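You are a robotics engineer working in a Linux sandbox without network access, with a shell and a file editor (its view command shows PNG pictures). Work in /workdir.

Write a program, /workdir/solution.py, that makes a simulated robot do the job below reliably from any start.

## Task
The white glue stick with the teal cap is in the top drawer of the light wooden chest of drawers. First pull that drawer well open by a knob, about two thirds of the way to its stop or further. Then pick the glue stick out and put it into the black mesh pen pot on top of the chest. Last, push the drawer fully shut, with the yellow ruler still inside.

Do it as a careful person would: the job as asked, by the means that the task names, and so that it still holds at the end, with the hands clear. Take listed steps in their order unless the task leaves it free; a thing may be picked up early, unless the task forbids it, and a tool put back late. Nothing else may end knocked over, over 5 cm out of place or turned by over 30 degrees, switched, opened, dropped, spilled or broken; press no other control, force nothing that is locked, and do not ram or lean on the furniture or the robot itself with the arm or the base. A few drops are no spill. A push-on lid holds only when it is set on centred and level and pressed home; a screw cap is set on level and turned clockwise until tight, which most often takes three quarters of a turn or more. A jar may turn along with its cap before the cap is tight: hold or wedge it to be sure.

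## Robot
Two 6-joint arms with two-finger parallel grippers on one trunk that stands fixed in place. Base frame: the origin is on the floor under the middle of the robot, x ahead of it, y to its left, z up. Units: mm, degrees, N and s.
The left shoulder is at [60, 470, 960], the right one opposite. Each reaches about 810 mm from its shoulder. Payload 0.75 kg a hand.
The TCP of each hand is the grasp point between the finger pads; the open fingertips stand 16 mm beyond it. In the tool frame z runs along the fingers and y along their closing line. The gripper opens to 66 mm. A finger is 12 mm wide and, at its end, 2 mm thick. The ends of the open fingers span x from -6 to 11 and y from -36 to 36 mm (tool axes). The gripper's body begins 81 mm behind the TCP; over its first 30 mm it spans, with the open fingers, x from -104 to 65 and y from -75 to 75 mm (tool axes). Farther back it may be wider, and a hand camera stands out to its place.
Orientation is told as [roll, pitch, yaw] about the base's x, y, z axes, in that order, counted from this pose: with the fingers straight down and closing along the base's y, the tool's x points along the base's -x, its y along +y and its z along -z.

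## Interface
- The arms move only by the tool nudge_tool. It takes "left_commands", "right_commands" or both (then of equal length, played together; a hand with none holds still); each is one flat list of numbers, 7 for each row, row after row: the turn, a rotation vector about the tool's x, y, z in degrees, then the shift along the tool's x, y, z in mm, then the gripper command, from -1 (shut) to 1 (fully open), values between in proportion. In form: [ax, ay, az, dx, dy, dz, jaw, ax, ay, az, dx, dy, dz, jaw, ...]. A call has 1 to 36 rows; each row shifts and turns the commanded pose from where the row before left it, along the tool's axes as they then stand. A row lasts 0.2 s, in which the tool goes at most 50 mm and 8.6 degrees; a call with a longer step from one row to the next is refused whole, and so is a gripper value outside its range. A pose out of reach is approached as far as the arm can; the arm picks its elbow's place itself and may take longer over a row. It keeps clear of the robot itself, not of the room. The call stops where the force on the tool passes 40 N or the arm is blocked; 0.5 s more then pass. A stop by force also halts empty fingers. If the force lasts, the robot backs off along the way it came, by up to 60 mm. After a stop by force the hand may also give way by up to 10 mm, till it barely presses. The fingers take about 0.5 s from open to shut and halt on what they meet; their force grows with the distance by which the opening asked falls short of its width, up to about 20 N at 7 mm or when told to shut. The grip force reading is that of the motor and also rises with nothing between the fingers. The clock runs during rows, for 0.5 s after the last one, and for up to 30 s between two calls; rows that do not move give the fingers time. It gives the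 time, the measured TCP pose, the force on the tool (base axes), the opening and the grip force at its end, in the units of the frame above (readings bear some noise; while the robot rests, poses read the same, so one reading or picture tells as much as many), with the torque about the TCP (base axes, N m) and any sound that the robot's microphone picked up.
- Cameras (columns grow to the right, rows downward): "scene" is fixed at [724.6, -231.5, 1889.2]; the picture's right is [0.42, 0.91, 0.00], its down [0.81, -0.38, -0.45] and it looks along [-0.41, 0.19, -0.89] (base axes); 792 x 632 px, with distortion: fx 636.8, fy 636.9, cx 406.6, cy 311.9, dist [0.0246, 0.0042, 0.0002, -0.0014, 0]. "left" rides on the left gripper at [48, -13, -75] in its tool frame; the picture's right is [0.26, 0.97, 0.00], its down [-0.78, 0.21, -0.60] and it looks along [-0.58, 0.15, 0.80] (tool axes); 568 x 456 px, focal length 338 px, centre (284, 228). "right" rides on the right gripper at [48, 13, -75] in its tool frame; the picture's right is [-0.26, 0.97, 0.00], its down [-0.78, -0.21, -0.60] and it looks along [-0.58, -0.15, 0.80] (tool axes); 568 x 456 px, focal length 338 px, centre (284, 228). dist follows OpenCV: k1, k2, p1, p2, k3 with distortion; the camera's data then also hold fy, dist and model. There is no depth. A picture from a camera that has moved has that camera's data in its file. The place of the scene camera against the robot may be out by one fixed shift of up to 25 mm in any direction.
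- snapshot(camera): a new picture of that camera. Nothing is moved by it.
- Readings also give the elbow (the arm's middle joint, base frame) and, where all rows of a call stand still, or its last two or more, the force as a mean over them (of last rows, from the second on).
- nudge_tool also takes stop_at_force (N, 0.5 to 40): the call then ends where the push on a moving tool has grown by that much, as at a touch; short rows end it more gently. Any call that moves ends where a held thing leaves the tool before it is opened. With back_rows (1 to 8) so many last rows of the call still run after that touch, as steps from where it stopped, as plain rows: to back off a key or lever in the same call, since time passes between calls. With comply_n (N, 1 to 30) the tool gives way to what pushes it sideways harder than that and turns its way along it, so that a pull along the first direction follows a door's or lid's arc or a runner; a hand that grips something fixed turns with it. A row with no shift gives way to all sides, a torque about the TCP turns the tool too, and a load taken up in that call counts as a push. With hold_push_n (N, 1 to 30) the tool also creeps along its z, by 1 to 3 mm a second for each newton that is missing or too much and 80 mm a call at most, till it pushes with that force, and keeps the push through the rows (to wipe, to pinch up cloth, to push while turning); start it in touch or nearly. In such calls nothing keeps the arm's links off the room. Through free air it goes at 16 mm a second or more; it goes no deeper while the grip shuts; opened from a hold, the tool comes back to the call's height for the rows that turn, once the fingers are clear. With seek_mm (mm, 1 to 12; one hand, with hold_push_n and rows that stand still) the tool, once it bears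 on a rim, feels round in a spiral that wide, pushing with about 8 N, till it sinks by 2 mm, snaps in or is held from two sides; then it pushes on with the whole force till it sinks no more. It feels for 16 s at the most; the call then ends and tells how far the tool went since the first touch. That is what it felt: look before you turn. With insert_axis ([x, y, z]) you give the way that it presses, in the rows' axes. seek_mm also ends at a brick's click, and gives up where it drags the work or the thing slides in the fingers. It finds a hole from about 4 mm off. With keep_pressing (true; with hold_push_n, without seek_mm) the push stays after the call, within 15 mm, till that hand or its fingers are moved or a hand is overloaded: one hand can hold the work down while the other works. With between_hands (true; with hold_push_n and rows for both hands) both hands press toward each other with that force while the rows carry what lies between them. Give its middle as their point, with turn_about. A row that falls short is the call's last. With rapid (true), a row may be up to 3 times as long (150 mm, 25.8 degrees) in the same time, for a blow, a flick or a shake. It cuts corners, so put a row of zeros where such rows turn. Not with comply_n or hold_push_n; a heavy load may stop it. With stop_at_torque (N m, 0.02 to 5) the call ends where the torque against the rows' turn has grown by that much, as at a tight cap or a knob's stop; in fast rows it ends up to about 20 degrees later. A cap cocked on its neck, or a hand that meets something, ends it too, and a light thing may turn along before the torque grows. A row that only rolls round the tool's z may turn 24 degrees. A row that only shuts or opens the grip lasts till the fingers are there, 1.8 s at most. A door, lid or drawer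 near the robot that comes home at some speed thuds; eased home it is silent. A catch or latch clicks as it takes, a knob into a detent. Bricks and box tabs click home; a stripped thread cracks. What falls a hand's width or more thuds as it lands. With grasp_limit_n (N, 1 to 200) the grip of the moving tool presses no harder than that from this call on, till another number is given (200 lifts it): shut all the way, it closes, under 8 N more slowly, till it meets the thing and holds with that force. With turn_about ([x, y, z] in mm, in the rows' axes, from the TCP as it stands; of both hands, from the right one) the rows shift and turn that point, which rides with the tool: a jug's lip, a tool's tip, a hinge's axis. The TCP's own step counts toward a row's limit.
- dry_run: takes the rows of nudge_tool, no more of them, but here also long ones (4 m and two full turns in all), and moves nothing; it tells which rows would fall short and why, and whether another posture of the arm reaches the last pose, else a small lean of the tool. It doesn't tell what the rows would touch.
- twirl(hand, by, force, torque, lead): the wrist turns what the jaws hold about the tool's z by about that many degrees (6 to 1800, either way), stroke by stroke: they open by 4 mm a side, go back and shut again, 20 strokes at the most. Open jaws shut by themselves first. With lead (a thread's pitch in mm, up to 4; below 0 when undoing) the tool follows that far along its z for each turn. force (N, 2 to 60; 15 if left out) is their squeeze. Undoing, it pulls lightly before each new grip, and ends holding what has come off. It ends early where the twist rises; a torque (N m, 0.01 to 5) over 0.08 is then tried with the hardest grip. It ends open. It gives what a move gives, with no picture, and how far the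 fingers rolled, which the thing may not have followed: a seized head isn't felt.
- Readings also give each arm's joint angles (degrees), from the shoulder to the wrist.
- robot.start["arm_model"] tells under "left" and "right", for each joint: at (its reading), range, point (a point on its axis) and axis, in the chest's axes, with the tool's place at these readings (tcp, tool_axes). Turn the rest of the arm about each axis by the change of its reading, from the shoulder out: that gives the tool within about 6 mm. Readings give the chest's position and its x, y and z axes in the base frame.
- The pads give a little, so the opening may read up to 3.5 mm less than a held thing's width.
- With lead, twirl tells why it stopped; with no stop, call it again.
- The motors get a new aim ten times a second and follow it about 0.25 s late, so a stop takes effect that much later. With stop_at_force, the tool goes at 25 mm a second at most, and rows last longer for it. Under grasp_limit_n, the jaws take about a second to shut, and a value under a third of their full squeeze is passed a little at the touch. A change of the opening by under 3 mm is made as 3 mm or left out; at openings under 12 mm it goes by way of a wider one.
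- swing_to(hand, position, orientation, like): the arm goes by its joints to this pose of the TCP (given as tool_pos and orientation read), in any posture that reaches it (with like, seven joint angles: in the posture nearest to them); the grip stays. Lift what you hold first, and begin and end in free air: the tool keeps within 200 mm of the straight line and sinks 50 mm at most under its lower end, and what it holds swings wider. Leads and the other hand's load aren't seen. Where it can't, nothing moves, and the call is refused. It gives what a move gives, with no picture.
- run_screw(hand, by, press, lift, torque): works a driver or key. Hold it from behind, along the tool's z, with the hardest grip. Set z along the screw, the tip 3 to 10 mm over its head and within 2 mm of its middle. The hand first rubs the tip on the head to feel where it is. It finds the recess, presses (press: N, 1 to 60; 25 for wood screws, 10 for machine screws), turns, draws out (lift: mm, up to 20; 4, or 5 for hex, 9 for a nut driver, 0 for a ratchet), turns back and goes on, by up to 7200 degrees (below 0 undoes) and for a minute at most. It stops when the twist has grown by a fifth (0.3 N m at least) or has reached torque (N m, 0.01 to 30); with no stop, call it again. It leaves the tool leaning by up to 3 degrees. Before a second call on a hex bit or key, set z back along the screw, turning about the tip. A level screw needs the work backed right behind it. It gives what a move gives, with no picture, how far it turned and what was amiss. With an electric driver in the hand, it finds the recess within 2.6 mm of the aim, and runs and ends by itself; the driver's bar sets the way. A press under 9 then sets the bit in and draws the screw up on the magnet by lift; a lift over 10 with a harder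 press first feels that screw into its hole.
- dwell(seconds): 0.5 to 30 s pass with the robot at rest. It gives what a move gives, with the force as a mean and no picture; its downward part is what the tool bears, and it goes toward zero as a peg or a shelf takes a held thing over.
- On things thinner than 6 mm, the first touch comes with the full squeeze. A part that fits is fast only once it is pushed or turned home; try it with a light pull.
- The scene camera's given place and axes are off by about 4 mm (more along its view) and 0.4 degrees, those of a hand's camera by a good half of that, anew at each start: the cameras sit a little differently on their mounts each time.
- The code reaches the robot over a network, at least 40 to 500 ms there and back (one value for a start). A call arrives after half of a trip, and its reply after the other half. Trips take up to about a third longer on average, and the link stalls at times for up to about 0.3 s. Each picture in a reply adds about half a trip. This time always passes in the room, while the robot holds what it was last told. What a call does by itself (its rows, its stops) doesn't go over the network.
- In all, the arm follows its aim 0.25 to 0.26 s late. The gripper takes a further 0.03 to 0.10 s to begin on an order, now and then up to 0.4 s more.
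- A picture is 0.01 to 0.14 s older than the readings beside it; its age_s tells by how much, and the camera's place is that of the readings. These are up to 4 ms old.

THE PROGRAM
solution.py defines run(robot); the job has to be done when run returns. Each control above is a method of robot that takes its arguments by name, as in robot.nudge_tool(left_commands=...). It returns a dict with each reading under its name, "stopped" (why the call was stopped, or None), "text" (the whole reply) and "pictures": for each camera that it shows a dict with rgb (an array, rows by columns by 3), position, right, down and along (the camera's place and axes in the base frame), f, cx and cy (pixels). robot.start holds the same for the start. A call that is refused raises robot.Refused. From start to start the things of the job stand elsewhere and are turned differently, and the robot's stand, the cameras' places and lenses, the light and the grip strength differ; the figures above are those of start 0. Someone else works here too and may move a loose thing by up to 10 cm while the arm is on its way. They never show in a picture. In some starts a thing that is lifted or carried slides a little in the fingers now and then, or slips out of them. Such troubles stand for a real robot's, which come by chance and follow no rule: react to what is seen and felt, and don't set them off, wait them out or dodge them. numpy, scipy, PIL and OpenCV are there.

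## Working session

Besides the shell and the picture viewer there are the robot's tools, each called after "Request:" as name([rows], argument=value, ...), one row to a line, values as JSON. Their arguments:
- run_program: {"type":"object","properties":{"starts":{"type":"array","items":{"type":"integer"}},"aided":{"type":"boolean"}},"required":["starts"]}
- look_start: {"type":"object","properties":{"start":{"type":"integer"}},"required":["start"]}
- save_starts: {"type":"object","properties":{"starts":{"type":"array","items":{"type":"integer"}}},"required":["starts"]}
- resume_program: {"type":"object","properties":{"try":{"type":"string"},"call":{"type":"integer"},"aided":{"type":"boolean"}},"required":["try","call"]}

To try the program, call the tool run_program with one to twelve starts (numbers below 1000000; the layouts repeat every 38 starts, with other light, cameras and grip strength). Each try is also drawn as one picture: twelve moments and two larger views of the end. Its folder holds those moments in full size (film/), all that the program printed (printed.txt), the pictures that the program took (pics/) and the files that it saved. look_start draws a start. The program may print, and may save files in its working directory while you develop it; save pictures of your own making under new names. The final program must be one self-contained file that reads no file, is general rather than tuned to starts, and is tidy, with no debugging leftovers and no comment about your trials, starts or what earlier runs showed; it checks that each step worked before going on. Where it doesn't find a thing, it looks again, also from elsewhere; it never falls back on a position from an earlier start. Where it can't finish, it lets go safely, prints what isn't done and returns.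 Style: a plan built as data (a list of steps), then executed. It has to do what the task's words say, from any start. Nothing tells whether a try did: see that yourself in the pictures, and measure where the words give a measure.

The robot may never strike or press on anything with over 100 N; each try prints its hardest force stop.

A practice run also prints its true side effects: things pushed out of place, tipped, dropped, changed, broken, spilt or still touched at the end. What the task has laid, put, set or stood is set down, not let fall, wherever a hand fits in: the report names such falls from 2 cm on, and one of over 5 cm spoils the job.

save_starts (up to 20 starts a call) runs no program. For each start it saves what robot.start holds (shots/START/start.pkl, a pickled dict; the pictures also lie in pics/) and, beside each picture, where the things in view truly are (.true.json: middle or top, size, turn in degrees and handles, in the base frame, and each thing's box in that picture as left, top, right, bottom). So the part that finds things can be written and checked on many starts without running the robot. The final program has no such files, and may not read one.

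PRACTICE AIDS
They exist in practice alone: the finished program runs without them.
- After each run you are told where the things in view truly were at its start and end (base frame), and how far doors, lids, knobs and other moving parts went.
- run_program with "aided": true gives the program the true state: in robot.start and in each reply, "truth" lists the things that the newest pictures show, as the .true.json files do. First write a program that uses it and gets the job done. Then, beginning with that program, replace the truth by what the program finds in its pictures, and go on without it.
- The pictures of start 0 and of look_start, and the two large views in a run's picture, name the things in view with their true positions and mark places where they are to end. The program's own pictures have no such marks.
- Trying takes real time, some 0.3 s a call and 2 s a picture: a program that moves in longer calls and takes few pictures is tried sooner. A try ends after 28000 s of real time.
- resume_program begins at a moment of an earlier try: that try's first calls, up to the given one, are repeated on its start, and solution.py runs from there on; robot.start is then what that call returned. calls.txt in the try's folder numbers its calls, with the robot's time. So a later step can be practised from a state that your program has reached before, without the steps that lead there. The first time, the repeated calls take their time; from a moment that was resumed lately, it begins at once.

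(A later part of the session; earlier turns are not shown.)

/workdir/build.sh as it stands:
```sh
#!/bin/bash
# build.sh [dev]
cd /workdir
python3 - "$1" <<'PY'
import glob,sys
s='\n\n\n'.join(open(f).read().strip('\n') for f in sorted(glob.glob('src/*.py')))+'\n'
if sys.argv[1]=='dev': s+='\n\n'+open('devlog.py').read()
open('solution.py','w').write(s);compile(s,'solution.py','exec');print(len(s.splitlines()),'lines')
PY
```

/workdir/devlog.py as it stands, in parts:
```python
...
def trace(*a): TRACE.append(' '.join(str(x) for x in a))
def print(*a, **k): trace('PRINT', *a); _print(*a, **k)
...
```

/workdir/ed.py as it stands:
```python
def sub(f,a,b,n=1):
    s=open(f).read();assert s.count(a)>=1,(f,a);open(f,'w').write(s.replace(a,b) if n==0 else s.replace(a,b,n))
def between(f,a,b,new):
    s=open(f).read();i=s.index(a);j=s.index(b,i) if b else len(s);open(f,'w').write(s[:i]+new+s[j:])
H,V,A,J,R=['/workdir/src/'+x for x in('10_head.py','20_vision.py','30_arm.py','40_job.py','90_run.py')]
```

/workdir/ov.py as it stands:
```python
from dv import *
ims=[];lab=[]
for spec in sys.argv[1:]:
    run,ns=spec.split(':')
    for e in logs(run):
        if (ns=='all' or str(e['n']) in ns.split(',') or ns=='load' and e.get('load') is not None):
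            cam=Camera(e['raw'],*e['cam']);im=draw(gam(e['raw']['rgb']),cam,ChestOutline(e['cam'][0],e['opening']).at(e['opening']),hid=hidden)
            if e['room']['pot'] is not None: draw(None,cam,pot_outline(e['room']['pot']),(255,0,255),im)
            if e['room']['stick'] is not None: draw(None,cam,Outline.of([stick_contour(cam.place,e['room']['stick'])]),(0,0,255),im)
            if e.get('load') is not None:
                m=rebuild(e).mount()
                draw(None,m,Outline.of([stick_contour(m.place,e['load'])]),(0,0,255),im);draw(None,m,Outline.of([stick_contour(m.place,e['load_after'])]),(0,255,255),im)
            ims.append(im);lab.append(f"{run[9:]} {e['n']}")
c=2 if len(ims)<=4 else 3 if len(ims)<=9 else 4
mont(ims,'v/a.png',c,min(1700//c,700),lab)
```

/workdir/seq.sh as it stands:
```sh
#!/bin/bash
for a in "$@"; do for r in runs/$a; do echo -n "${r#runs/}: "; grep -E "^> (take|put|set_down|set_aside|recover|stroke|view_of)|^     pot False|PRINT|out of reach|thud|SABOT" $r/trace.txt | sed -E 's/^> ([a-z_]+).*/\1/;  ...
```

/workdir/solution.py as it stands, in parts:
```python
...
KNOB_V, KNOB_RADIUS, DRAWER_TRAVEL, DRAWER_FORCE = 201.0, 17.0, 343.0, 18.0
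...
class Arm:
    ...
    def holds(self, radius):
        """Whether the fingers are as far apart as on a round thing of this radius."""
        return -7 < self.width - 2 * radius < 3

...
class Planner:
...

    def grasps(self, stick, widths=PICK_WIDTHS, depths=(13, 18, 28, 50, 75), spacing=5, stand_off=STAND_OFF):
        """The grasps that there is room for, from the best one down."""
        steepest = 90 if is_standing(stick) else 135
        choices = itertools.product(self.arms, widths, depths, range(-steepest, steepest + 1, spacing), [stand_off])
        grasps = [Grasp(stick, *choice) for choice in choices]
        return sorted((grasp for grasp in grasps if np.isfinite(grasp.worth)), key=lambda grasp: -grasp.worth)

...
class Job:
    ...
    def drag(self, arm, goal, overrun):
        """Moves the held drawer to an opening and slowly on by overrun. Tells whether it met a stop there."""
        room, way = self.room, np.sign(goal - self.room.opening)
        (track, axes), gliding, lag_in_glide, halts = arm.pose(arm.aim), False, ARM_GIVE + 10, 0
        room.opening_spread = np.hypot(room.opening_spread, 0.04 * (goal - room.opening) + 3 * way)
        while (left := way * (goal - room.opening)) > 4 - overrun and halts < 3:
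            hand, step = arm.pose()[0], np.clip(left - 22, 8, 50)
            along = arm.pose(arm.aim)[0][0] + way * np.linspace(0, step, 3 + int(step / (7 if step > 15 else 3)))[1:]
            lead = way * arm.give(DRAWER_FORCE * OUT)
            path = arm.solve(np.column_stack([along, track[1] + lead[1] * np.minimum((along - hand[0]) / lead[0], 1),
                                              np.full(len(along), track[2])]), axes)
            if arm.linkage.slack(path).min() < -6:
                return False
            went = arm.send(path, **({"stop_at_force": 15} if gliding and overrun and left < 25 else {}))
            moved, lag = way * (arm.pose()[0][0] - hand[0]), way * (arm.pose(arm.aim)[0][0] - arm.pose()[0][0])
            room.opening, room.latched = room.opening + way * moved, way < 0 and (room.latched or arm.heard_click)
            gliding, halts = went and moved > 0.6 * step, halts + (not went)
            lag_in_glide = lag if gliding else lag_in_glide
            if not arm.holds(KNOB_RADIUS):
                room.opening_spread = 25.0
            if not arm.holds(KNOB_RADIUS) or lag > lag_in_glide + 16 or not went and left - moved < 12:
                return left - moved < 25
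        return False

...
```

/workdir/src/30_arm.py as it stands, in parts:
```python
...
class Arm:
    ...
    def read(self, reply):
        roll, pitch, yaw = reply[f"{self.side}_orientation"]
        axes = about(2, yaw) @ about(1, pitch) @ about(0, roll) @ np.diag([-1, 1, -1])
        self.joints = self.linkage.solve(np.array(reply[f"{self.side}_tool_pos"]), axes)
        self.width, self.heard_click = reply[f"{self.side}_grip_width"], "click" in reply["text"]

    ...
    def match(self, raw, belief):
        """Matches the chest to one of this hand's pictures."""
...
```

```bash
cd /workdir; ./seq.sh '037_*'; sed -n '/^> stroke \[0.0\]/,$p' runs/037_start53/trace.txt | cut -c1-220
```

```text
037_start42: stroke take view_of put set_down stroke [Done.] 
037_start44: stroke take view_of put set_down [put the glue stick into the pen pot: things have shifted, and the way down is no longer free] recover put set_down stroke [Done.] 
037_start50: stroke take view_of put set_down stroke [Done.] 
037_start51: stroke take view_of put set_down stroke [Done.] 
037_start52: stroke take view_of put set_down stroke [Done.] 
037_start53: stroke stroke take view_of put set_aside set_down take view_of put set_down stroke stroke [Done.] 
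037_start54: stroke stroke view_of take view_of put set_down stroke stroke [Done.] 
037_start55: stroke stroke view_of take view_of put set_down stroke stroke [Done.] 
037_start56: stroke take view_of put set_down stroke [Done.] 
037_start57: stroke stroke view_of take view_of [pick the glue stick out: it slipped out of the fingers] recover take view_of [pick the glue stick out: it is no longer where it was] recover take view_of [pick the glue stick out: it is no longer where it was] recover view_of [pick the glue stick out: there is no room for the hand round it] recover view_of [pick the glue stick out: there is no room for the hand 
037_start58: stroke take view_of put set_down stroke [Done.] 
037_start59: stroke stroke take view_of put set_down stroke [Done.] 
> stroke [0.0]
< plan_stroke ['left', 0, [-5.7, 4.1, -7.1], 14.9] cpu 0.4
> grip_knob ['left', 0, [-5.7, 4.1, -7.1]]
  #123 l 6 at [  50.2 -628.5 1161.2] lag [4.2 0.3 1.3] q [ -2 -20  91   1 109  -2] off [ 1.5 -0.3 -0.1 -0.9  0.4  1.4] F [-5  5  4] w 66.0 0 T 314.4
  #124 l 33 at [ 389.  -231.8  919.8] lag [ 5.1  0.3 -0.4] q [ 78  50  50 -49  78 -40] off [ 0.4  0.3 -0.6  0.2 -0.1  0. ] F [-15 -24  -1] w 66.0 0 T 321.9
  #125 l 4 at [ 390.6 -231.9  851.4] lag [ 2.3 -1.6 -6.3] q [ 78  55  54 -51  72 -33] off [ 0.1  0.4  0.   0.7 -0.3 -0.2] F [4 5 5] w 66.0 0 T 323.5
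  #126 look left scores [53. 55.] err [-0.7 -1.1  0.2  4.   1.9 -0.6 -7.6 -1.5 -0.1] t 343.0+-1.9 true None jump [-0.9  3.5  2.9] at [ 389.7 -228.4  854.2] doubt 3
  #127 l 8 at [ 364.4 -213.   810.6] lag [ 2.2  0.1 -2.6] q [ 75  60  53 -52  68 -32] off [ 0.   0.4 -0.5  0.7 -0.1 -0.2] F [-14 -25   5] w 66.0 0 T 326.8
  #128 look left scores [28. 32.] err [-0.8 -1.   0.2  4.1  1.7 -0.7 -8.5 -2.2 -0.1] t 343.0+-1.6 true None jump [-0.7 -0.7 -0.9] at [ 363.8 -213.7  809.7] doubt 2
  #129 l 6 at [ 345.5 -201.3  784.1] lag [ 2.2  0.7 -1.2] q [ 73  64  51 -53  66 -33] off [ 0.   0.3 -0.7  0.6 -0.  -0.4] F [-12 -25   6] w 66.0 0 T 329.6
  #130 l 2 at [ 346.  -199.7  786.8] lag [ 1.8 -0.4 -0.8] q [ 73  64  50 -53  66 -33] off [ 0.1  0.1 -0.3  0.5  0.  -0. ] F [-12 -26   6] w 66.0 0 T 330.7
  #131 l 2 at [ 344.7 -200.2  786.2] lag [ 2.3 -2.5 -1.6] q [ 73  64  50 -53  66 -33] off [ 0.1 -0.3  0.6  0.8 -0.3  0. ] F [ 7 12  1] w 66.0 0 T 331.8
  #132 l 6 at [ 344.6 -200.5  785.8] lag [ 2.4 -2.1 -1.2] q [ 73  64  50 -53  66 -33] off [ 0.1 -0.3  0.6  0.7 -0.3  0. ] F [ 6 11  2] w 30.7 27 T 333.9
> drag ['left', 14.9, np.int64(0)]
  #133 l 9 at [ 329.1 -200.9  785.6] lag [-32.    3.7  -0.9] q [ 71  60  58 -55  60 -32] off [-3.1 -0.2  0.5  0.2  0.  -0.8] F [24 11  1] w 30.7 28 T 336.3
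  #134 l 9 at [ 276.8 -199.9  784.6] lag [-29.8   2.1   0. ] q [ 66  56  66 -57  54 -32] off [-2.9 -0.1  0.2  0.1  0.  -0.4] F [21 11  2] w 30.1 26 T 338.8
  #135 l 9 at [ 224.5 -199.6  784.4] lag [-27.4  -0.4   0.2] q [ 60  53  72 -60  49 -31] off [-2.7 -0.1  0.   0.4  0.1 -0.9] F [17  8  3] w 30.1 25 T 341.3
  #136 l 9 at [ 173.2 -198.   782.5] lag [-26.2  -4.2   2.1] q [ 55  52  75 -62  44 -33] off [-2.5 -0.7  1.  -0.3 -0.2 -0. ] F [17  8  3] w 29.4 24 T 343.8
  #137 l 9 at [ 122.9 -197.6  782.7] lag [-25.8  -6.8   1.9] q [ 49  51  77 -64  39 -35] off [-2.4 -0.5  0.8 -0.4  0.2 -0.1] F [15  9  0] w 29.4 23 T 346.4
  #138 l 9 at [  77.  -197.5  783.5] lag [-30.   -8.9   1.2] q [ 44  51  78 -65  35 -38] off [-2.8 -0.2  0.1  0.3  0.7 -1.3] F [14 -8  3] w 29.4 23 T 349.0
  #139 l 7 at [  42.7 -197.5  783.8] lag [-34.1 -10.6   0.8] q [ 40  51  77 -64  32 -42] off [-3.1  0.1 -0.2 -0.4  0.9 -0.6] F [ 16 -15   3] w 29.1 24 T 351.1
  #140 l 4 at [  34.1 -197.5  784. ] lag [-33.5 -11.8   0.7] q [ 39  51  77 -64  32 -43] off [-3.1 -0.   0.  -0.5  0.8 -0.4] F [ 16 -16   5] w 29.1 23 T 352.6
  #141 l 4 at [  26.5 -197.2  784.3] lag [-33.9 -12.4   0.3] q [ 38  51  76 -64  31 -44] off [-3.1  0.   0.  -0.7  0.9 -0.3] F [ 17 -14   2] w 29.1 23 T 354.1
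  #142 l 4 at [  18.5 -197.3  784.2] lag [-33.9 -12.6   0.5] q [ 37  51  76 -64  30 -45] off [-3.1  0.1 -0.1 -0.6  0.9 -0.4] F [ 17 -10   4] w 29.1 24 T 355.5
< drag False cpu 0.0
  #143 l 4 at [  18.8 -196.6  784.2] lag [-0.3 -0.6 -0.1] q [ 37  51  76 -63  31 -45] off [-0.  -0.1  0.3 -0.4 -0.1  0.5] F [ 2 -9  4] w 29.1 23 T 357.0
  #144 l 6 at [  19.1 -195.6  784.5] lag [-0.6 -1.7 -0.4] q [ 37  51  76 -63  30 -45] off [-0.1 -0.2  0.4 -0.2 -0.   0.3] F [ 2 -6  3] w 66.0 0 T 359.1
  #145 l 6 at [  38.6 -219.6  809.2] lag [ 2.7  0.  15.2] q [ 39  44  84 -65  32 -43] off [ 0.3 -2.   0.9  0.1  0.3  0.3] F [-4 18 -9] w 66.0 0 T 361.0
> withdraw []
  #146 l 6 at [  61.5 -238.6  840.1] lag [ 2.8 -0.7 13.2] q [ 42  38  90 -64  34 -42] off [ 0.4 -1.8  0.6  0.4  0.6  0.3] F [-2 19 -9] w 66.0 0 T 363.1
  #147 look left scores [49. 57.] err [-0.7 -0.9  0.3  4.1  1.9 -1.  -9.3 -0.8 -0.2] t 22.5+-1.4 true None jump [-0.1  0.7 -1.6] at [  61.5 -237.9  838.5] doubt 2
< stroke False cpu 3.6
> stroke [0.0]
< plan_stroke ['left', 0, [-8.7, 3.2, -3.8], 0.0] cpu 0.0
> grip_knob ['left', 0, [-8.7, 3.2, -3.8]]
  #148 l 6 at [  62.  -239.   838.6] lag [ 2.2  0.4 13.1] q [ 42  37  90 -64  34 -42] off [ 0.3 -1.6  0.3  0.4  0.5  0.2] F [-1  9 -7] w 66.0 0 T 366.3
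  #149 l 8 at [  92.2 -222.7  823.4] lag [ 3.  -0.4 -3.1] q [ 53  54  77 -85  64  -9] off [ 0.4  0.7 -0.5  0.2  0.7  0.2] F [ -2 -19   7] w 66.0 0 T 368.6
  #150 look left scores [93. 95.] err [-0.4 -0.9  0.2  4.2  2.2 -0.9 -6.9 -1.3 -0.4] t 21.4+-1.1 true None jump [ 4.3 -0.7  1. ] at [  96.5 -223.4  824.3] doubt 2
  #151 l 8 at [  52.9 -211.8  797.7] lag [ 1.8  0.5 -3.8] q [ 48  59  72 -87  61 -10] off [ 0.2  0.5 -0.3  0.1 -0.1 -0.5] F [ -1 -20   8] w 66.0 0 T 372.3
  #152 look left scores [42. 52.] err [-0.5 -0.8  0.2  4.1  2.2 -0.8 -7.1 -2.3 -0.4] t 21.3+-1.0 true None jump [-1.1 -1.3 -0.9] at [  51.8 -213.1  796.8] doubt 2
  #153 l 6 at [  24.7 -199.3  784.2] lag [ 0.5 -0.1 -3.3] q [ 45  63  67 -88  58 -13] off [ 0.1  0.5 -0.4  0.2  0.1  0.1] F [  1 -21   8] w 66.0 0 T 375.4
  #154 l 2 at [  23.  -199.3  784.3] lag [ 0.4 -1.8 -2.4] q [ 45  63  67 -88  58 -12] off [ 0.1  0.4 -0.3  0.3  0.7  0.1] F [  1 -19   8] w 66.0 0 T 376.4
  #155 l 6 at [  23.  -199.4  784.2] lag [ 0.5 -1.7 -2.4] q [ 45  63  66 -88  58 -12] off [ 0.1  0.3 -0.1  0.3  0.4  0.1] F [  1 -18   8] w 30.1 27 T 378.7
> drag ['left', 0.0, np.int64(20)]
  #156 l 4 at [  22.8 -199.4  784.1] lag [-7.4 -3.7 -2.3] q [ 45  63  67 -89  58 -11] off [-0.8 -0.   0.4 -0.  -0.3 -0. ] F [8 9 2] w 30.1 27 T 380.2
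  #157 l 4 at [  22.6 -199.3  784. ] lag [-15.1  -5.9  -2.2] q [ 45  63  67 -89  58 -11] off [-1.6 -0.3  1.1 -0.7 -0.8  0.4] F [13 10  2] w 30.1 27 T 381.8
  #158 l 4 at [  17.1 -199.3  784.1] lag [-17.7  -8.2  -2.2] q [ 44  63  67 -89  57 -11] off [-1.8 -0.5  1.4 -0.8 -0.7  0.5] F [14 10  2] w 30.1 27 T 383.2
  #159 l 4 at [   9.3 -199.   784.3] lag [-17.9  -9.3  -2.5] q [ 43  62  67 -90  56 -11] off [-1.8 -0.4  1.4 -0.7 -0.5  0.4] F [13 13  2] w 30.1 27 T 384.7
   STOPPED stopped in row 4 (left hand): the force on the tool changed by as much as was asked; the commanded pose now li
  #160 l 4 at [   5.  -199.1  784.5] lag [0. 0. 0.] q [ 43  62  67 -91  56 -11] off [0. 0. 0. 0. 0. 0.] F [-2  5 -1] w 30.1 27 T 386.2
< drag True cpu 0.0
  #161 l 1 at [   4.9 -199.2  784.6] lag [ 0.1  0.1 -0.1] q [ 43  62  67 -91  56 -11] off [ 0.  0. -0.  0.  0. -0.] F [-1  3  0] w 30.1 27 T 387.1
  #162 l 6 at [   6.  -199.1  784.6] lag [-1.   0.  -0.2] q [ 43  63  67 -91  56 -11] off [-0.1 -0.   0.  -0.  -0.2  0. ] F [-1  0  1] w 66.0 0 T 389.2
  #163 l 6 at [  45.  -215.2  796.8] lag [ 0.   1.3 12.5] q [ 47  58  74 -89  59  -9] off [ 0.  -1.4  0.4  0.   0.3  0.5] F [ -2  20 -11] w 66.0 0 T 391.1
> withdraw []
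  #164 l 7 at [  57.5 -243.1  842.9] lag [-0.7  0.8 10.8] q [ 49  48  85 -88  60  -7] off [-0.1 -1.3  0.3  0.1  0.1  0.3] F [ 0 19 -9] w 66.0 0 T 393.4
  #165 look left scores [81. 87.] err [-0.6 -0.8  0.2  3.9  2.  -0.8 -9.2 -1.1 -0.3] t 3.0+-1.5 true None jump [-2.3  2.2  0.1] at [  55.1 -240.9  843. ] doubt 2
< stroke True cpu 3.6
> clear_hands []
  #166 l 15 at [  60.6 -387.7 1170.5] lag [-3.8 -1.8  3.8] q [ 54   7  96 -89  89   3] off [-0.5 -0.6 -0.  -0.  -0.5  0.2] F [ 1 18  3] w 66.0 0 T 398.8
  #167 l 24 at [  48.1 -624.6 1162.8] lag [1.2 2.3 4.8] q [ -1 -21  92   1 109  -1] off [ 0.9  0.2 -1.1 -0.3  0.5  1.1] F [  2   1 -10] w 66.0 0 T 404.3
  #168 scene t 2.9+-4.2 true None
     pot True [ -62.2 -124.5] true None
     stick True [ -75.4 -125.4  952. ] true None
PRINT Done.
```

```bash
cd /workdir; sed -n '/^> pick/,$p' runs/037_start57/trace.txt | cut -c1-200 | grep -v "^> withdraw" | head -120
```

```text
> pick []
  #28 l 4 at [ 318.1 -206.9  920.8] lag [ 1.1  2.  18.8] q [ 75  59  39 -55  88 -32] off [-0.  -1.1 -1.6  0.1  0.6 -0.5] F [-3 -4 -8] w 65.9 0 T 70.1
  #29 l 31 at [ -11.4 -633.5 1160.2] lag [6.3 2.3 2.4] q [ -2 -20  91   1 109  -2] off [ 2.3 -0.5 -0.1 -1.1  0.5  2.4] F [-7  9  9] w 65.9 0 T 76.8
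  #30 scene t 267.5+-1.7 true None
> choose [[[185.0, -318.6, 826.6], [185.0, -318.6, 729.6]]]
< choose ['Grasp(left w34.0 d18 a-35 s80 z[ 4.1 -4.1 -8.2] -52)', -64.4] cpu 7.4
> choose [[[260.4, -318.6, 826.6], [260.4, -318.6, 729.6]]]
< choose ['Grasp(left w34.0 d13 a35 s80 z[ 4.1 -4.1 -8.2] -44)', -54.0] cpu 9.4
> pull_to [343.0]
> stroke [343.0]
< plan_stroke ['right', 1, [-9.8, 0.0, -1.7], 343.0] cpu 0.3
> grip_knob ['right', 1, [-9.8, 0.0, -1.7]]
  #31 r 6 at [ 658.2   46.7 1157.7] lag [-0.5 -0.1  0.2] q [  0 -19  91   0 109   0] off [-0.1  0.  -0.   0.2 -0.1 -0. ] F [0 0 0] w 65.9 0 T 96.4
> view_of ['right', [267.5, 201.0, 786.0], 300]
  #32 r 15 at [387.4 135.4 954. ] lag [-2.5 -2.1 -4.5] q [ 8 17 93 24 48 10] off [ 0.3  0.6  0.   0.3 -0.4  0. ] F [-2  2  6] w 65.9 0 T 100.3
  #33 look right scores [118. 118.] err [  0.3  -0.2   0.   -3.2  -0.5   2.2  -0.4 -11.2   0.7] t 267.7+-1.6 true None jump [ 2.7 -6.7  0.4] at [390.2 128.7 954.4] doubt 3
  #34 r 25 at [350.1 201.6 798.3] lag [-0.1 -0.9 -2.3] q [ -5  54  94 123  61  26] off [0.2 0.4 0.2 1.  0.3 0. ] F [-2  1  5] w 65.9 0 T 107.2
  #35 look right scores [80. 78.] err [ 0.6  0.1 -0.1 -3.6 -0.6  2.8  0.6 -9.7 -0.2] t 267.7+-1.5 true None jump [-0.5 -2.4 -4.5] at [349.7 199.3 793.8] doubt 3
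  #36 r 7 at [302.9 201.1 789.7] lag [-3.6 -0.5  0.4] q [ -1  59  84 126  57  28] off [ 0.4  0.4 -0.6  0.6  0.  -0.1] F [ 13 -11  10] w 65.9 0 T 110.4
  #37 look right scores [84. 82.] err [ 0.6  0.1 -0.1 -3.5 -0.7  2.7 -1.  -9.5 -0.3] t 268.1+-1.3 true None jump [-1.7 -0.  -0.4] at [301.2 201.1 789.3] doubt 2
  #38 r 6 at [269.5 200.2 782.6] lag [-3.5 -0.7  1.3] q [  2  63  77 127  53  31] off [ 0.3  0.3 -0.8  0.1  0.   0.1] F [ 15 -13  11] w 65.9 0 T 113.1
  #39 r 6 at [268.6 200.4 782. ] lag [-2.5 -0.9  1.8] q [  2  63  76 127  53  31] off [ 0.2  0.2 -0.5  0.   0.2  0.1] F [ 18 -15  12] w 34.2 26 T 115.1
> drag ['right', 343.0, np.int64(35)]
  #40 r 9 at [304.5 200.4 781.8] lag [11.5 10.   2.1] q [ -2  60  83 125  59  28] off [-1.5 -0.9  1.4 -0.1  0.1 -0.5] F [-26  12  -2] w 34.2 26 T 117.5
  #41 r 4 at [322.  200.5 781.4] lag [11.1 10.2  2.4] q [ -3  59  87 124  61  27] off [-1.5 -0.9  1.3 -0.  -0.  -0.5] F [-24  13  -2] w 34.2 26 T 118.8
  #42 r 4 at [328.9 200.3 781.7] lag [12.2 10.6  2.2] q [ -4  58  88 124  61  26] off [-1.7 -0.7  1.1 -0.3  0.3 -0.4] F [-25  11  -2] w 34.2 26 T 120.2
  #43 r 4 at [336.3 200.2 781.6] lag [12.8 10.8  2.3] q [ -5  58  89 124  62  26] off [-1.7 -0.9  1.3 -0.3  0.2 -0.5] F [-25  12  -2] w 34.2 26 T 121.6
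  #44 r 4 at [344.7 200.3 781.7] lag [12.3 10.8  2.2] q [ -5  57  91 123  63  25] off [-1.7 -0.8  1.2 -0.2  0.1 -0.4] F [-24  11  -2] w 34.2 26 T 123.0
   STOPPED stopped in row 4 (right hand): the force on the tool changed by as much as was asked; the commanded pose now l
  #45 r 4 at [349.9 199.9 781.7] lag [0. 0. 0.] q [ -6  57  92 123  64  25] off [0. 0. 0. 0. 0. 0.] F [ 2 -6  1] w 34.2 26 T 124.8
< drag True cpu 0.0
  #46 r 1 at [349.8 200.  781.6] lag [ 0.1 -0.1  0.1] q [ -6  57  92 123  64  25] off [-0. -0.  0.  0.  0. -0.] F [ 3 -5  3] w 34.2 26 T 125.6
  #47 r 6 at [349.7 200.  781.7] lag [ 0.2 -0.1  0. ] q [ -6  57  92 123  64  25] off [ 0.  -0.1  0.1 -0.  -0.1  0. ] F [0 1 1] w 65.9 0 T 127.5
  #48 r 6 at [394.2 198.9 783.9] lag [ 0.4  3.  12.9] q [-11  54  99 120  68  22] off [-0.3 -1.7  0.5 -0.3  0.1 -0.1] F [-10  11 -14] w 65.9 0 T 129.3
  #49 r 5 at [424.3 200.3 789.5] lag [ 0.   2.1 11.8] q [-14  52 104 117  70  21] off [-0.1 -1.8  0.7 -0.1 -0.2 -0.3] F [ -8  12 -15] w 65.9 0 T 131.1
  #50 look right scores [77. 79.] err [ 0.6  0.1 -0.1 -3.6 -0.6  2.8 -0.2 -9.  -0.2] t 343.0+-2.6 true None jump [0.8 0.6 0.3] at [425.1 200.9 789.8] doubt 3
< stroke True cpu 4.6
< pick None cpu 22.0
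> find_stick []
  #51 scene t 343.0+-1.7 true None
     stick True [ 264.3 -318.9  778.2] true None
> pick []
  #52 r 34 at [ 666.    43.5 1160. ] lag [-1.1 -0.1  5.5] q [  0 -21  92   0 108   0] off [ 0.4  0.3 -1.3 -0.3  0.8 -0.1] F [  0   1 -10] w 65.9 0 T 141.2
  #53 scene t 343.0+-1.7 true None
> choose [[[264.3, -318.9, 826.7], [264.3, -318.9, 729.7]]]
< choose ['Grasp(left w34.0 d13 a40 s80 z[ 4.9 -4.1 -7.7] -49)', -58.2] cpu 8.7
> take ['Grasp(left w34.0 d13 a40 s80 z[ 4.9 -4.1 -7.7] -49)']
  #54 l 6 at [  -9.1 -635.7 1160.3] lag [4.  4.4 2.3] q [ -3 -21  92   1 109  -2] off [ 2.5  0.2 -0.6 -1.3  0.5  2.3] F [0 0 0] w 65.9 0 T 152.2
> view_of ['left', [264.3, -318.9, 807.3], 240]
  #55 l 17 at [ 190.5 -384.4  923.7] lag [4.5 0.1 0.3] q [ 33  14 105  37  65 -39] off [ 0.5 -0.3  0.5  0.6 -0.7 -0.1] F [-1  3  6] w 65.9 0 T 156.2
  #56 look left scores [220. 221.] err [ 0.9 -0.1  0.3 -4.  -1.2 -0.8  7.4 -5.3  0.9] t 342.8+-1.7 true None jump [-0.8  1.1 -1.8] at [ 189.7 -383.3  921.9] doubt 3
     stick True [ 264.  -319.6  778. ] true None
  #57 l 6 at [ 190.9 -383.9  920.2] lag [3.3 0.7 2. ] q [ 33  14 105  37  65 -40] off [ 0.4 -0.3  0.2  0.4 -0.4  0.1] F [-2  1  4] w 34.0 0 T 159.7
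> enter [[[221.1, -283.7, 876.2], [4.9, -4.1, -7.7]]]
  #58 l 18 at [ 219.1 -283.6  874.6] lag [2.6 1.  8.2] q [ 40  63  29  34 116  52] off [ 0.1 -1.5  1.3  0.3 -0.8 -0.1] F [  1 -21   1] w 34.0 0 T 164.0
  #59 look left scores [56. 56.] err [ 0.9 -0.1  0.2 -4.1 -1.  -1.2  6.5 -6.2  0.9] t 343.0+-1.6 true None jump [-1.3 -1.5 -0. ] at [ 217.8 -285.1  874.6] doubt 3
     stick True [ 261.5 -322.9  781. ] true None
  #60 l 9 at [ 242.2 -310.1  837.4] lag [ 4.1  4.8 24.8] q [ 42  56  52  33 102  47] off [ 0.2 -3.5  1.1  0.7 -0.9  0.1] F [-2 31 -4] w 34.0 0 T 167.9
  #61 l 2 at [ 244.5 -308.   841.5] lag [ 3.   5.8 24.2] q [ 42  56  51  33 102  47] off [ 0.2 -2.8  0.1  0.6 -0.3  0.3] F [  1 -12  -5] w 34.0 0 T 168.9
  #62 look left scores [47. 46.] err [ 0.8 -0.1  0.2 -4.  -1.  -1.1  6.5 -6.3  0.9] t 343.0+-1.5 true None jump [-0.1 -0.  -0.2] at [ 244.5 -308.1  841.3] doubt 2
     stick True [ 261.4 -322.7  782.1] true None
  #63 l 6 at [ 256.6 -318.6  820.7] lag [ 4.5  4.8 23.1] q [43 54 58 33 96 46] off [ 0.3 -3.2  0.9  0.5 -0.7 -0.1] F [-2 28 -6] w 34.0 0 T 172.2
  #64 l 2 at [ 258.3 -319.3  820.4] lag [ 3.9  0.8 10.5] q [43 54 58 33 96 46] off [ 0.3 -1.6  0.8  0.4 -0.3 -0. ] F [0 2 0] w 34.0 0 T 173.1
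  #65 look left scores [40. 39.] err [ 0.9 -0.1  0.2 -4.1 -1.  -1.1  6.5 -6.2  1. ] t 343.0+-1.3 true None jump [ 0.  -0.2  0.3] at [ 258.3 -319.5  820.7] doubt 2
     stick True [ 261.5 -322.8  782. ] true None
  #66 l 6 at [ 258.3 -320.2  820.7] lag [ 3.9  1.5 10.5] q [43 54 58 33 97 45] off [ 0.3 -1.6  0.7  0.4 -0.4  0.2] F [1 1 0] w 23.2 26 T 176.6
  #67 look left scores [41. 39.] err [ 0.9 -0.1  0.3 -4.  -1.  -1.1  6.4 -6.2  1. ] t 343.0+-1.1 true None jump [-0.1  0.   0. ] at [ 258.2 -320.2  820.7] doubt 2
     load [10.9  0.  -6. ] ang 40 -> [10.1 -0.  -5.9] ang 40 centre [ 261.4 -322.8  783.2] tilt 0 true None
   STOPPED stopped in row 11 (left hand): the held thing left the tool; the commanded pose is now the measured one
PRINT pick the glue stick out: it slipped out of the fingers
> recover []
  #69 l 1 at [ 197.6 -285.7  885.5] lag [-0.1  0.1  0.2] q [ 37  62  29  33 117  51] off [-0.   0.  -0.1  0.   0.1  0. ] F [-4 21  1] w 0.0 20 T 183.3
  #70 l 6 at [ 197.6 -285.6  886.2] lag [-0.1 -0.1 -0.5] q [ 37  62  29  33 117  51] off [-0.   0.1 -0.1  0.1  0.1 -0.2] F [  4 -24  -3] w 36.0 0 T 185.3
> find_stick []
  #71 scene t 343.0+-1.7 true None
     stick True [ 249.3 -292.5  778.5] true None
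> pick []
  #72 l 6 at [ 186.9 -304.9 1004.5] lag [ 0.1 -0.9  8.4] q [ 33  40  49  41 110  42] off [-0.1 -1.2  0.3  0.1 -0.2  0.1] F [-7 30  6] w 36.0 0 T 188.7
  #73 l 17 at [ -11.4 -633.1 1161.2] lag [2.8 1.4 0.7] q [ -2 -20  91   2 108  -2] off [ 2.1 -0.  -0.  -1.7  0.3  1.7] F [-7  8 10] w 36.0 0 T 192.7
  #74 scene t 343.0+-1.7 true None
> choose [[[249.3, -292.5, 827.0], [249.3, -292.5, 730.0]]]
< choose ['Grasp(left w52.0 d13 a35 s80 z[ 5.2 -2.4 -8.2] -9)', -18.3] cpu 3.8
> take ['Grasp(left w52.0 d13 a35 s80 z[ 5.2 -2.4 -8.2] -9)']
  #75 l 6 at [ -10.9 -634.9 1160.6] lag [2.3 3.2 1.3] q [ -2 -21  92   1 108  -2] off [ 2.2  0.2 -0.3 -1.6  0.2  1.8] F [-6  7  7] w 65.9 0 T 199.1
> view_of ['left', [249.3, -292.5, 807.6], 240]
  #76 l 16 at [ 179.5 -357.4  960.7] lag [ 0.6 -0.1 -0.7] q [ 33  15  94  35  73 -36] off [-0.2  0.1  0.2  0.7 -0.  -0.7] F [-1  2  6] w 65.9 0 T 202.9
  #77 l 3 at [ 178.9 -356.4  926. ] lag [-1.1 -1.3 -1. ] q [ 32  18  97  36  68 -39] off [-0.4 -0.3  0.8  0.7 -0.5 -0.7] F [0 4 6] w 65.9 0 T 204.1
  #78 look left scores [249. 246.] err [ 0.9 -0.1  0.2 -4.2 -1.  -0.8  7.4 -5.7  1.5] t 342.8+-1.7 true None jump [0.6 0.9 0.9] at [ 179.5 -355.5  926.8] doubt 3
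     stick True [ 213.8 -344.3  778.3] true None
PRINT pick the glue stick out: it is no longer where it was
> recover []
> pick []
  #79 l 3 at [ 178.6 -356.3  958. ] lag [-0.8  1.3 19.6] q [ 33  16  94  35  73 -35] off [-0.3 -2.  -0.8  0.3  0.8 -0.2] F [ 1 -3 -8] w 65.9 0 T 208.6
  #80 l 17 at [  -7.7 -626.  1160.6] lag [-0.2 -5.6  6.3] q [  1 -19  91   0 109   1] off [-0.7 -1.3 -0.2 -0.3 -0.1 -0.4] F [ 2 -1 -9] w 65.9 0 T 212.6
  #81 scene t 343.0+-1.7 true None
> choose [[[213.8, -344.3, 826.8], [213.8, -344.3, 729.8]]]
< choose ['Grasp(left w52.0 d13 a25 s80 z[ 4.2  0.4 -9.1] -13)', -28.3] cpu 2.8
> take ['Grasp(left w52.0 d13 a25 s80 z[ 4.2  0.4 -9.1] -13)']
  #82 l 6 at [  -7.6 -626.8 1162.4] lag [-0.2 -4.7  4.5] q [  0 -19  90   0 109   1] off [-0.6 -1.1  0.  -0.2 -0.2 -0.6] F [-2  2 -5] w 65.9 0 T 217.8
> view_of ['left', [213.8, -344.3, 807.4], 240]
  #83 l 17 at [ 165.5 -482.1 1135.6] lag [0.2 1.9 2.8] q [ 38  -9  86  12 103 -42] off [-0.2 -0.1 -0.4  0.3 -0.3 -0.7] F [  1 -13  -9] w 65.9 0 T 222.0
  #84 l 11 at [ 118.7 -338.6  927.4] lag [-1.6  1.8  3.8] q [ 29  37  65  25 100 -75] off [-0.3 -0.4 -0.2  0.4 -0.3 -0.3] F [  6 -22  -2] w 65.9 0 T 224.8
  #85 look left scores [195. 192.] err [ 0.9 -0.3  0.1 -4.4 -1.  -0.8  7.7 -6.   1.6] t 342.9+-1.7 true None jump [-0.1 -0.3  1.7] at [ 118.6 -338.8  929.1] doubt 3
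     stick True [ 220.8 -300.7  742.8] true None
PRINT pick the glue stick out: it is no longer where it was
> recover []
> pick []
  #86 l 8 at [ 155.4 -460.  1050.1] lag [ 2.2 -4.7 10.2] q [ 35   4  89  15 102 -59] off [ 0.2 -1.7  0.   0.1  0.6  0.3] F [-3 17  4] w 65.9 0 T 230.0
  #87 l 20 at [  -8.  -627.9 1160.8] lag [ 1.5 -5.9  3.4] q [  1 -19  91   0 109   1] off [-0.7 -1.1  0.2  0.   0.3 -0.4] F [-8  9  9] w 65.9 0 T 234.5
  #88 scene t 343.0+-1.7 true None
> choose [[[267.0, -315.5, 742.8], [174.6, -286.0, 742.8]]]
< choose [None, -inf] cpu 10.3
> view_of ['left', [220.8, -300.7, 742.8], 260, 50]
  #89 l 16 at [  65.9 -449.6 1088.7] lag [-1.   0.2 -1.8] q [ 27  -6  93   4  85 -50] off [-0.3 -0.   0.4  0.3 -0.5 -0.6] F [-1 -1  4] w 65.9 0 T 249.3
  #90 l 10 at [ 145.9 -356.3  887.7] lag [ 0.6  0.2 -1.9] q [ 36  18 102  19  54 -91] off [-0.2  0.1  0.4  0.9 -0.6 -0.9] F [-1  4  6] w 65.9 0 T 251.8
  #91 look left scores [163. 164.] err [ 0.8 -0.3  0.2 -4.8 -0.9 -0.4  8.7 -6.8  1.6] t 342.9+-1.7 true None jump [-0.4 -1.6 -0.4] at [ 145.5 -357.9  887.3] doubt 3
     stick False [ 220.8 -300.7  742.8] true None
PRINT pick the glue stick out: there is no room for the hand round it
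> recover []
  #92 l 3 at [ 137.5 -358.6  901. ] lag [-3.3  5.  19.4] q [ 35  16 101  19  56 -92] off [-0.5 -1.9 -0.9  0.3  0.5 -0.4] F [  1  -2 -10] w 65.9 0 T 256.1
```

```bash
cd /workdir; for r in runs/03[2-7]_*; do [ -f $r/trace.txt ] && grep -q "PRINT Done" $r/trace.txt && echo -n "${r#runs/}:$(grep -c click $r/trace.txt) "; done; echo; echo; for r in runs/0[1-3]*; do [ -f $r/trace.txt ] && grep -q "left the tool\|slipped" $r/trace.txt && ! grep -q SABOT $r/trace.txt && { echo "== $r"; grep -B5 -m1 "left the tool\|slipped" $r/trace.txt | grep "load\|STOPP\|PRINT\| at .* lag" | cut -c1-150;  grep -A2 -m1 "left the tool" $r/trace.txt >/dev/null; }; done 2>/dev/null | head -70
```

```text
032_start15:1 032_start2:1 033_start12:1 033_start19:1 034_start1:1 034_start23:1 034_start3:1 034_start36:1 035_start25:1 035_start29:1 036_start38:1 036_start39:1 036_start40:1 036_start41:1 036_start42:1 036_start43:1 036_start45:1 036_start46:1 036_start47:1 036_start48:1 036_start49:1 037_start42:1 037_start44:1 037_start50:1 037_start51:1 037_start52:1 037_start53:0 037_start54:1 037_start55:1 037_start56:1 037_start58:1 037_start59:1 

== runs/011_start30
  #38 r 9 at [302.1 200.3 783.4] lag [7.1 3.3 3.5] q [ -4  53  96 119  56  28] F [-22.   13.4  -2.6] w 34.2 21.1 T 94.8
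  #39 r 4 at [329.  200.1 783.5] lag [7.8 3.4 3.5] q [ -6  51 101 118  59  26] F [-22.1  14.   -3.2] w 34.2 21.0 T 96.3
  #40 r 4 at [334.8 200.1 783.5] lag [8.  3.4 3.4] q [ -7  51 102 117  59  26] F [-20.7  12.3  -3. ] w 34.2 20.8 T 97.8
  #41 r 13 at [350.7 200.3 783.3] lag [10.1  3.3  3.6] q [ -9  50 104 116  61  25] F [-24.   12.3  -4. ] w 34.2 20.7 T 101.1
  #42 r 13 at [368.9 200.  781.5] lag [10.   3.5  5.4] q [-11  50 107 115  63  23] F [-22.   12.5  -4.8] w 34.3 20.5 T 104.4
   STOPPED stopped in row 4 (right hand): the held thing left the tool; the commanded pose is now the measured one
== runs/017_start0
  #81 l 4 at [121.9 -85.9 815.7] lag [ 3.3 -0.9 -2.1] q [ 43  58  53  23  25 -26] F [ 0 -8  4] w 23.5 20 T 277.2
     load [-6.7 -0.  -5.2] ang -45 -> [-7.8  0.  -6.6] ang -45 centre [122.  -85.1 777.4] tilt 0 true (array([118.8, -79.2, 779. ]), 1)
   STOPPED stopped in row 8 (left hand): the held thing left the tool; the commanded pose is now the measured one
== runs/036_start44
  #68 l 8 at [   5.1 -244.3 1096. ] lag [1.4 5.1 3.3] q [14 11 80 28 53 18] off [ 0.5  0.3 -0.6 -0.1 -0.7  0.1] F [  7 -14  -6] w 23.3 28 T 194.2
     load [ 2.9  0.  12.2] ang -6 -> [ 3.  -0.  12.2] ang -7 centre [  15.4 -204.9 1049.6] tilt 41 true None
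   STOPPED stopped in row 14 (left hand): the held thing left the tool; the commanded pose is now the measured one
== runs/036_start48
  #45 l 6 at [ 119.6 -131.2  822.6] lag [4.4 0.8 2.1] q [ 37  51  68  40  26 -57] off [ 0.3 -0.2  0.4  1.9 -0.4 -0.9] F [  2 -19   3] w 23.6 25 T 123.
     load [-6.7  0.  -5.2] ang -45 -> [-5.6  0.  -6. ] ang -44 centre [ 119.9 -131.   782.1] tilt 1 true None
   STOPPED stopped in row 8 (left hand): the held thing left the tool; the commanded pose is now the measured one
== runs/037_start57
  #66 l 6 at [ 258.3 -320.2  820.7] lag [ 3.9  1.5 10.5] q [43 54 58 33 97 45] off [ 0.3 -1.6  0.7  0.4 -0.4  0.2] F [1 1 0] w 23.2 26 T 176.6
     load [10.9  0.  -6. ] ang 40 -> [10.1 -0.  -5.9] ang 40 centre [ 261.4 -322.8  783.2] tilt 0 true None
   STOPPED stopped in row 11 (left hand): the held thing left the tool; the commanded pose is now the measured one
```

```bash
cd /workdir; OMP_NUM_THREADS=1 python3 ov.py 037_start57:67,71,78,85,88,91
```

```text
(no output)
```

View /workdir/v/a.png

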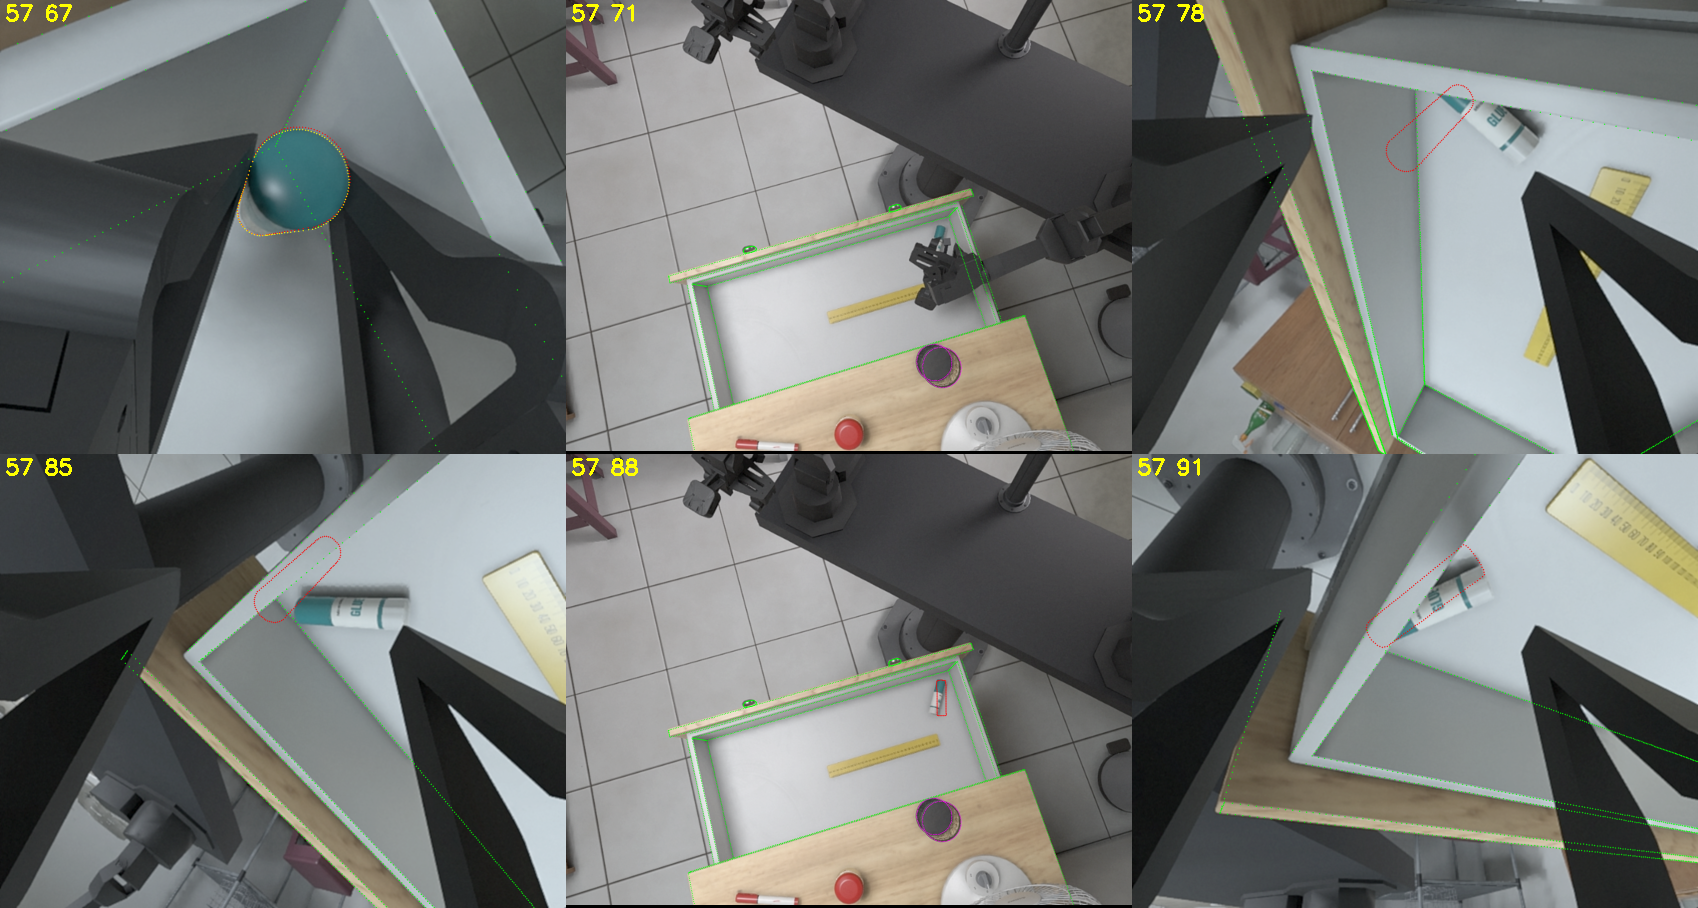

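```bash
cd /workdir; cat > t107.py <<'E'
import glob,re,numpy as np
for f in sorted(glob.glob('runs/0[1-3]*/trace.txt')):
    T=open(f).read()
    if 'SABOT' in T: continue
    o=[]
    for l in T.split('\n'):
        if m:=re.match(r"> take \['Grasp\((\w)\w+ w(\d+)\S* d(\d+) a(-?\d+)",l): o.append(f'| d{m[3]} a{m[4]}')
        if m:=re.match(r'\s+load \[(.*?)\] ang (-?\d+) -> \[(.*?)\] ang (-?\d+)',l):
            a,b=np.array(m[1].split(),float),np.array(m[3].split(),float);d=np.linalg.norm(b-a)
            o.append(f'{d:.0f}' if d<5 else f'*{d:.0f}/{int(m[4])-int(m[2])}*')
        if 'left the tool' in l: o.append('DROP')
    s=' '.join(o)
    if '*' in s or 'DROP' in s: print(f[5:-10],s)
E
python3 t107.py; ls runs | wc -l; ls runs | sed 's/.*start//' | sort -n | uniq | wc -l; grep -l "> put" runs/*/trace.txt | sed 's/.*start//; s/\/.*//' | sort -n | uniq | tr '\n' ' '
```

```text
011_start30 DROP
016_start0 | d13 a-50 *19/-7* 0
016_start30 | d13 a-30 *7/0* 4 2 0
016_start5 | d13 a5 *6/26* *11/10* *11/-4* *15/6* *15/-5* *11/4*
017_start0 | d13 a-45 2 DROP | d13 a-40 *6/2* 1 0
018_start21 | d13 a-25 1 *7/1* 4
019_start17 | d13 a-35 1 5 *6/-9*
025_start23 | d13 a-20 | d18 a-20 *9/1* 0 0 | d13 a-40 3 0 0
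026_start22 | d13 a-50 1 *12/4* 0
026_start27 | d13 a-35 1 *16/6* 2
029_start35 | d13 a-45 1 *15/-1* 1
036_start44 | d18 a0 2 2 *13/-7* 4 *6/2* 2 *6/-1* 1 0 DROP
036_start48 | d13 a-45 1 DROP | d13 a-50 1 0 1
037_start57 | d13 a40 1 DROP | d13 a35 | d13 a25 | d13 a25
147
60
0 1 2 3 4 5 6 7 8 9 10 11 12 13 14 15 16 17 18 19 20 21 22 23 24 25 26 27 28 29 30 31 32 33 34 35 36 37 38 39 40 41 42 43 44 45 46 47 48 49 50 51 52 53 54 55 56 58 59 
```

```bash
cd /workdir; python3 - <<'E'
from ed import *
sub(J,'''            if not arm.holds(KNOB_RADIUS) or lag > lag_in_glide + 16 or not went and left - moved < 12:
                return left - moved < 25
''','''            at_end = not went and left - moved < 12 and (way > 0 or room.latched)
            if at_end or lag > lag_in_glide + 16 or not arm.holds(KNOB_RADIUS):
                return left - moved < 25
''')
E
./build.sh dev; sed -i 's/depths=(13, 18, 28, 50, 75)/depths=(28,)/' solution.py; grep -n "depths=" solution.py
```

```text
1868 lines
1279:    def grasps(self, stick, widths=PICK_WIDTHS, depths=(28,), spacing=5, stand_off=STAND_OFF):
```

Request:
run_program(starts=[48,57,0], aided=true)

```text
start 48: the program ran to its end; ended at 239 s after 91 calls; force stops 3, the hardest at 40 N; side effects: none; picture: runs/038_start48/film.png
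truly, at the start (base frame, mm): top chest drawer middle [853.0, 146.0, 767.0], slid to 0.0 (shut 0.0, open 343.0); pen pot middle [707.0, 158.0, 949.0], turned -95.0 degrees
truly, at the end (base frame, mm): top chest drawer middle [853.0, 146.0, 767.0], slid to -0.0 (shut 0.0, open 343.0); glue stick middle [714.0, 153.0, 952.0], turned -169.0 degrees; pen pot middle [707.0, 158.0, 949.0], turned -95.0 degrees
truly, parts that move: top chest drawer slides from 0 (shut) to 343 (open) mm: 0 at the start, 0 to 262.5 on the way, -0 at the end; desk fan speed dial turns from 0 (shut) to 120 (open) degrees: 0 at the start, 0 to 0 on the way, 0 at the end; dial turns from 0 (shut) to 355 (open) degrees: 0 at the start, 0 to 0 on the way, 0 at the end; second chest drawer slides from 0 (shut) to 343 (open) mm: 0 at the start, 0 to 0 on the way, 0 at the end; desk fan vanes turns from 0 (shut) to 180 (open) degrees: 0 at the start, 0 to 0 on the way, 0 at the end
Done.

start 57: the program ran to its end; ended at 314 s after 129 calls; force stops 3, the hardest at 40 N; side effects: none; picture: runs/038_start57/film.png
truly, at the start (base frame, mm): top chest drawer middle [853.0, 146.0, 767.0], slid to 0.0 (shut 0.0, open 343.0); pen pot middle [653.0, 177.0, 949.0], turned -158.0 degrees
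truly, at the end (base frame, mm): top chest drawer middle [853.0, 146.0, 767.0], slid to -0.0 (shut 0.0, open 343.0); glue stick middle [656.0, 174.0, 952.0], turned -19.0 degrees; pen pot middle [653.0, 177.0, 949.0], turned -158.0 degrees
truly, parts that move: top chest drawer slides from 0 (shut) to 343 (open) mm: 0 at the start, 0 to 343 on the way, -0 at the end; desk fan speed dial turns from 0 (shut) to 120 (open) degrees: 0 at the start, 0 to 0 on the way, 0 at the end; desk fan vanes turns from 0 (shut) to 180 (open) degrees: 0 at the start, 0 to 0 on the way, 0 at the end; dial turns from 0 (shut) to 355 (open) degrees: 0 at the start, 0 to 0 on the way, 0 at the end; second chest drawer slides from 0 (shut) to 343 (open) mm: 0 at the start, 0 to 0 on the way, 0 at the end
Done.

start 0: the program ran to its end; ended at 529 s after 198 calls; force stops 1, the hardest at 40 N; side effects: none; picture: runs/038_start0/film.png
truly, at the start (base frame, mm): top chest drawer middle [818.0, 110.0, 767.0], slid to 0.0 (shut 0.0, open 343.0); pen pot middle [550.0, 218.0, 949.0], turned -105.0 degrees; desk fan vanes middle [701.0, 305.0, 1165.0], turned to 0.0 degrees (shut 0.0, open 180.0)
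truly, at the end (base frame, mm): top chest drawer middle [818.0, 110.0, 767.0], slid to -0.0 (shut 0.0, open 343.0); glue stick middle [550.0, 220.0, 952.0], turned 115.0 degrees; pen pot middle [550.0, 218.0, 949.0], turned -105.0 degrees; desk fan vanes middle [701.0, 305.0, 1165.0], turned to 0.0 degrees (shut 0.0, open 180.0)
truly, parts that move: top chest drawer slides from 0 (shut) to 343 (open) mm: 0 at the start, 0 to 343 on the way, -0 at the end; desk fan vanes turns from 0 (shut) to 180 (open) degrees: 0 at the start, 0 to 0 on the way, 0 at the end; desk fan speed dial turns from 0 (shut) to 120 (open) degrees: 0 at the start, 0 to 0 on the way, 0 at the end; dial turns from 0 (shut) to 355 (open) degrees: 0 at the start, 0 to 0 on the way, 0 at the end; second chest drawer slides from 0 (shut) to 343 (open) mm: 0 at the start, 0 to 0 on the way, 0 at the end
put the glue stick into the pen pot: things have shifted, and the way down is no longer free
put the glue stick into the pen pot: things have shifted, and the way down is no longer free
put the glue stick into the pen pot: things have shifted, and the way down is no longer free
Done.
```

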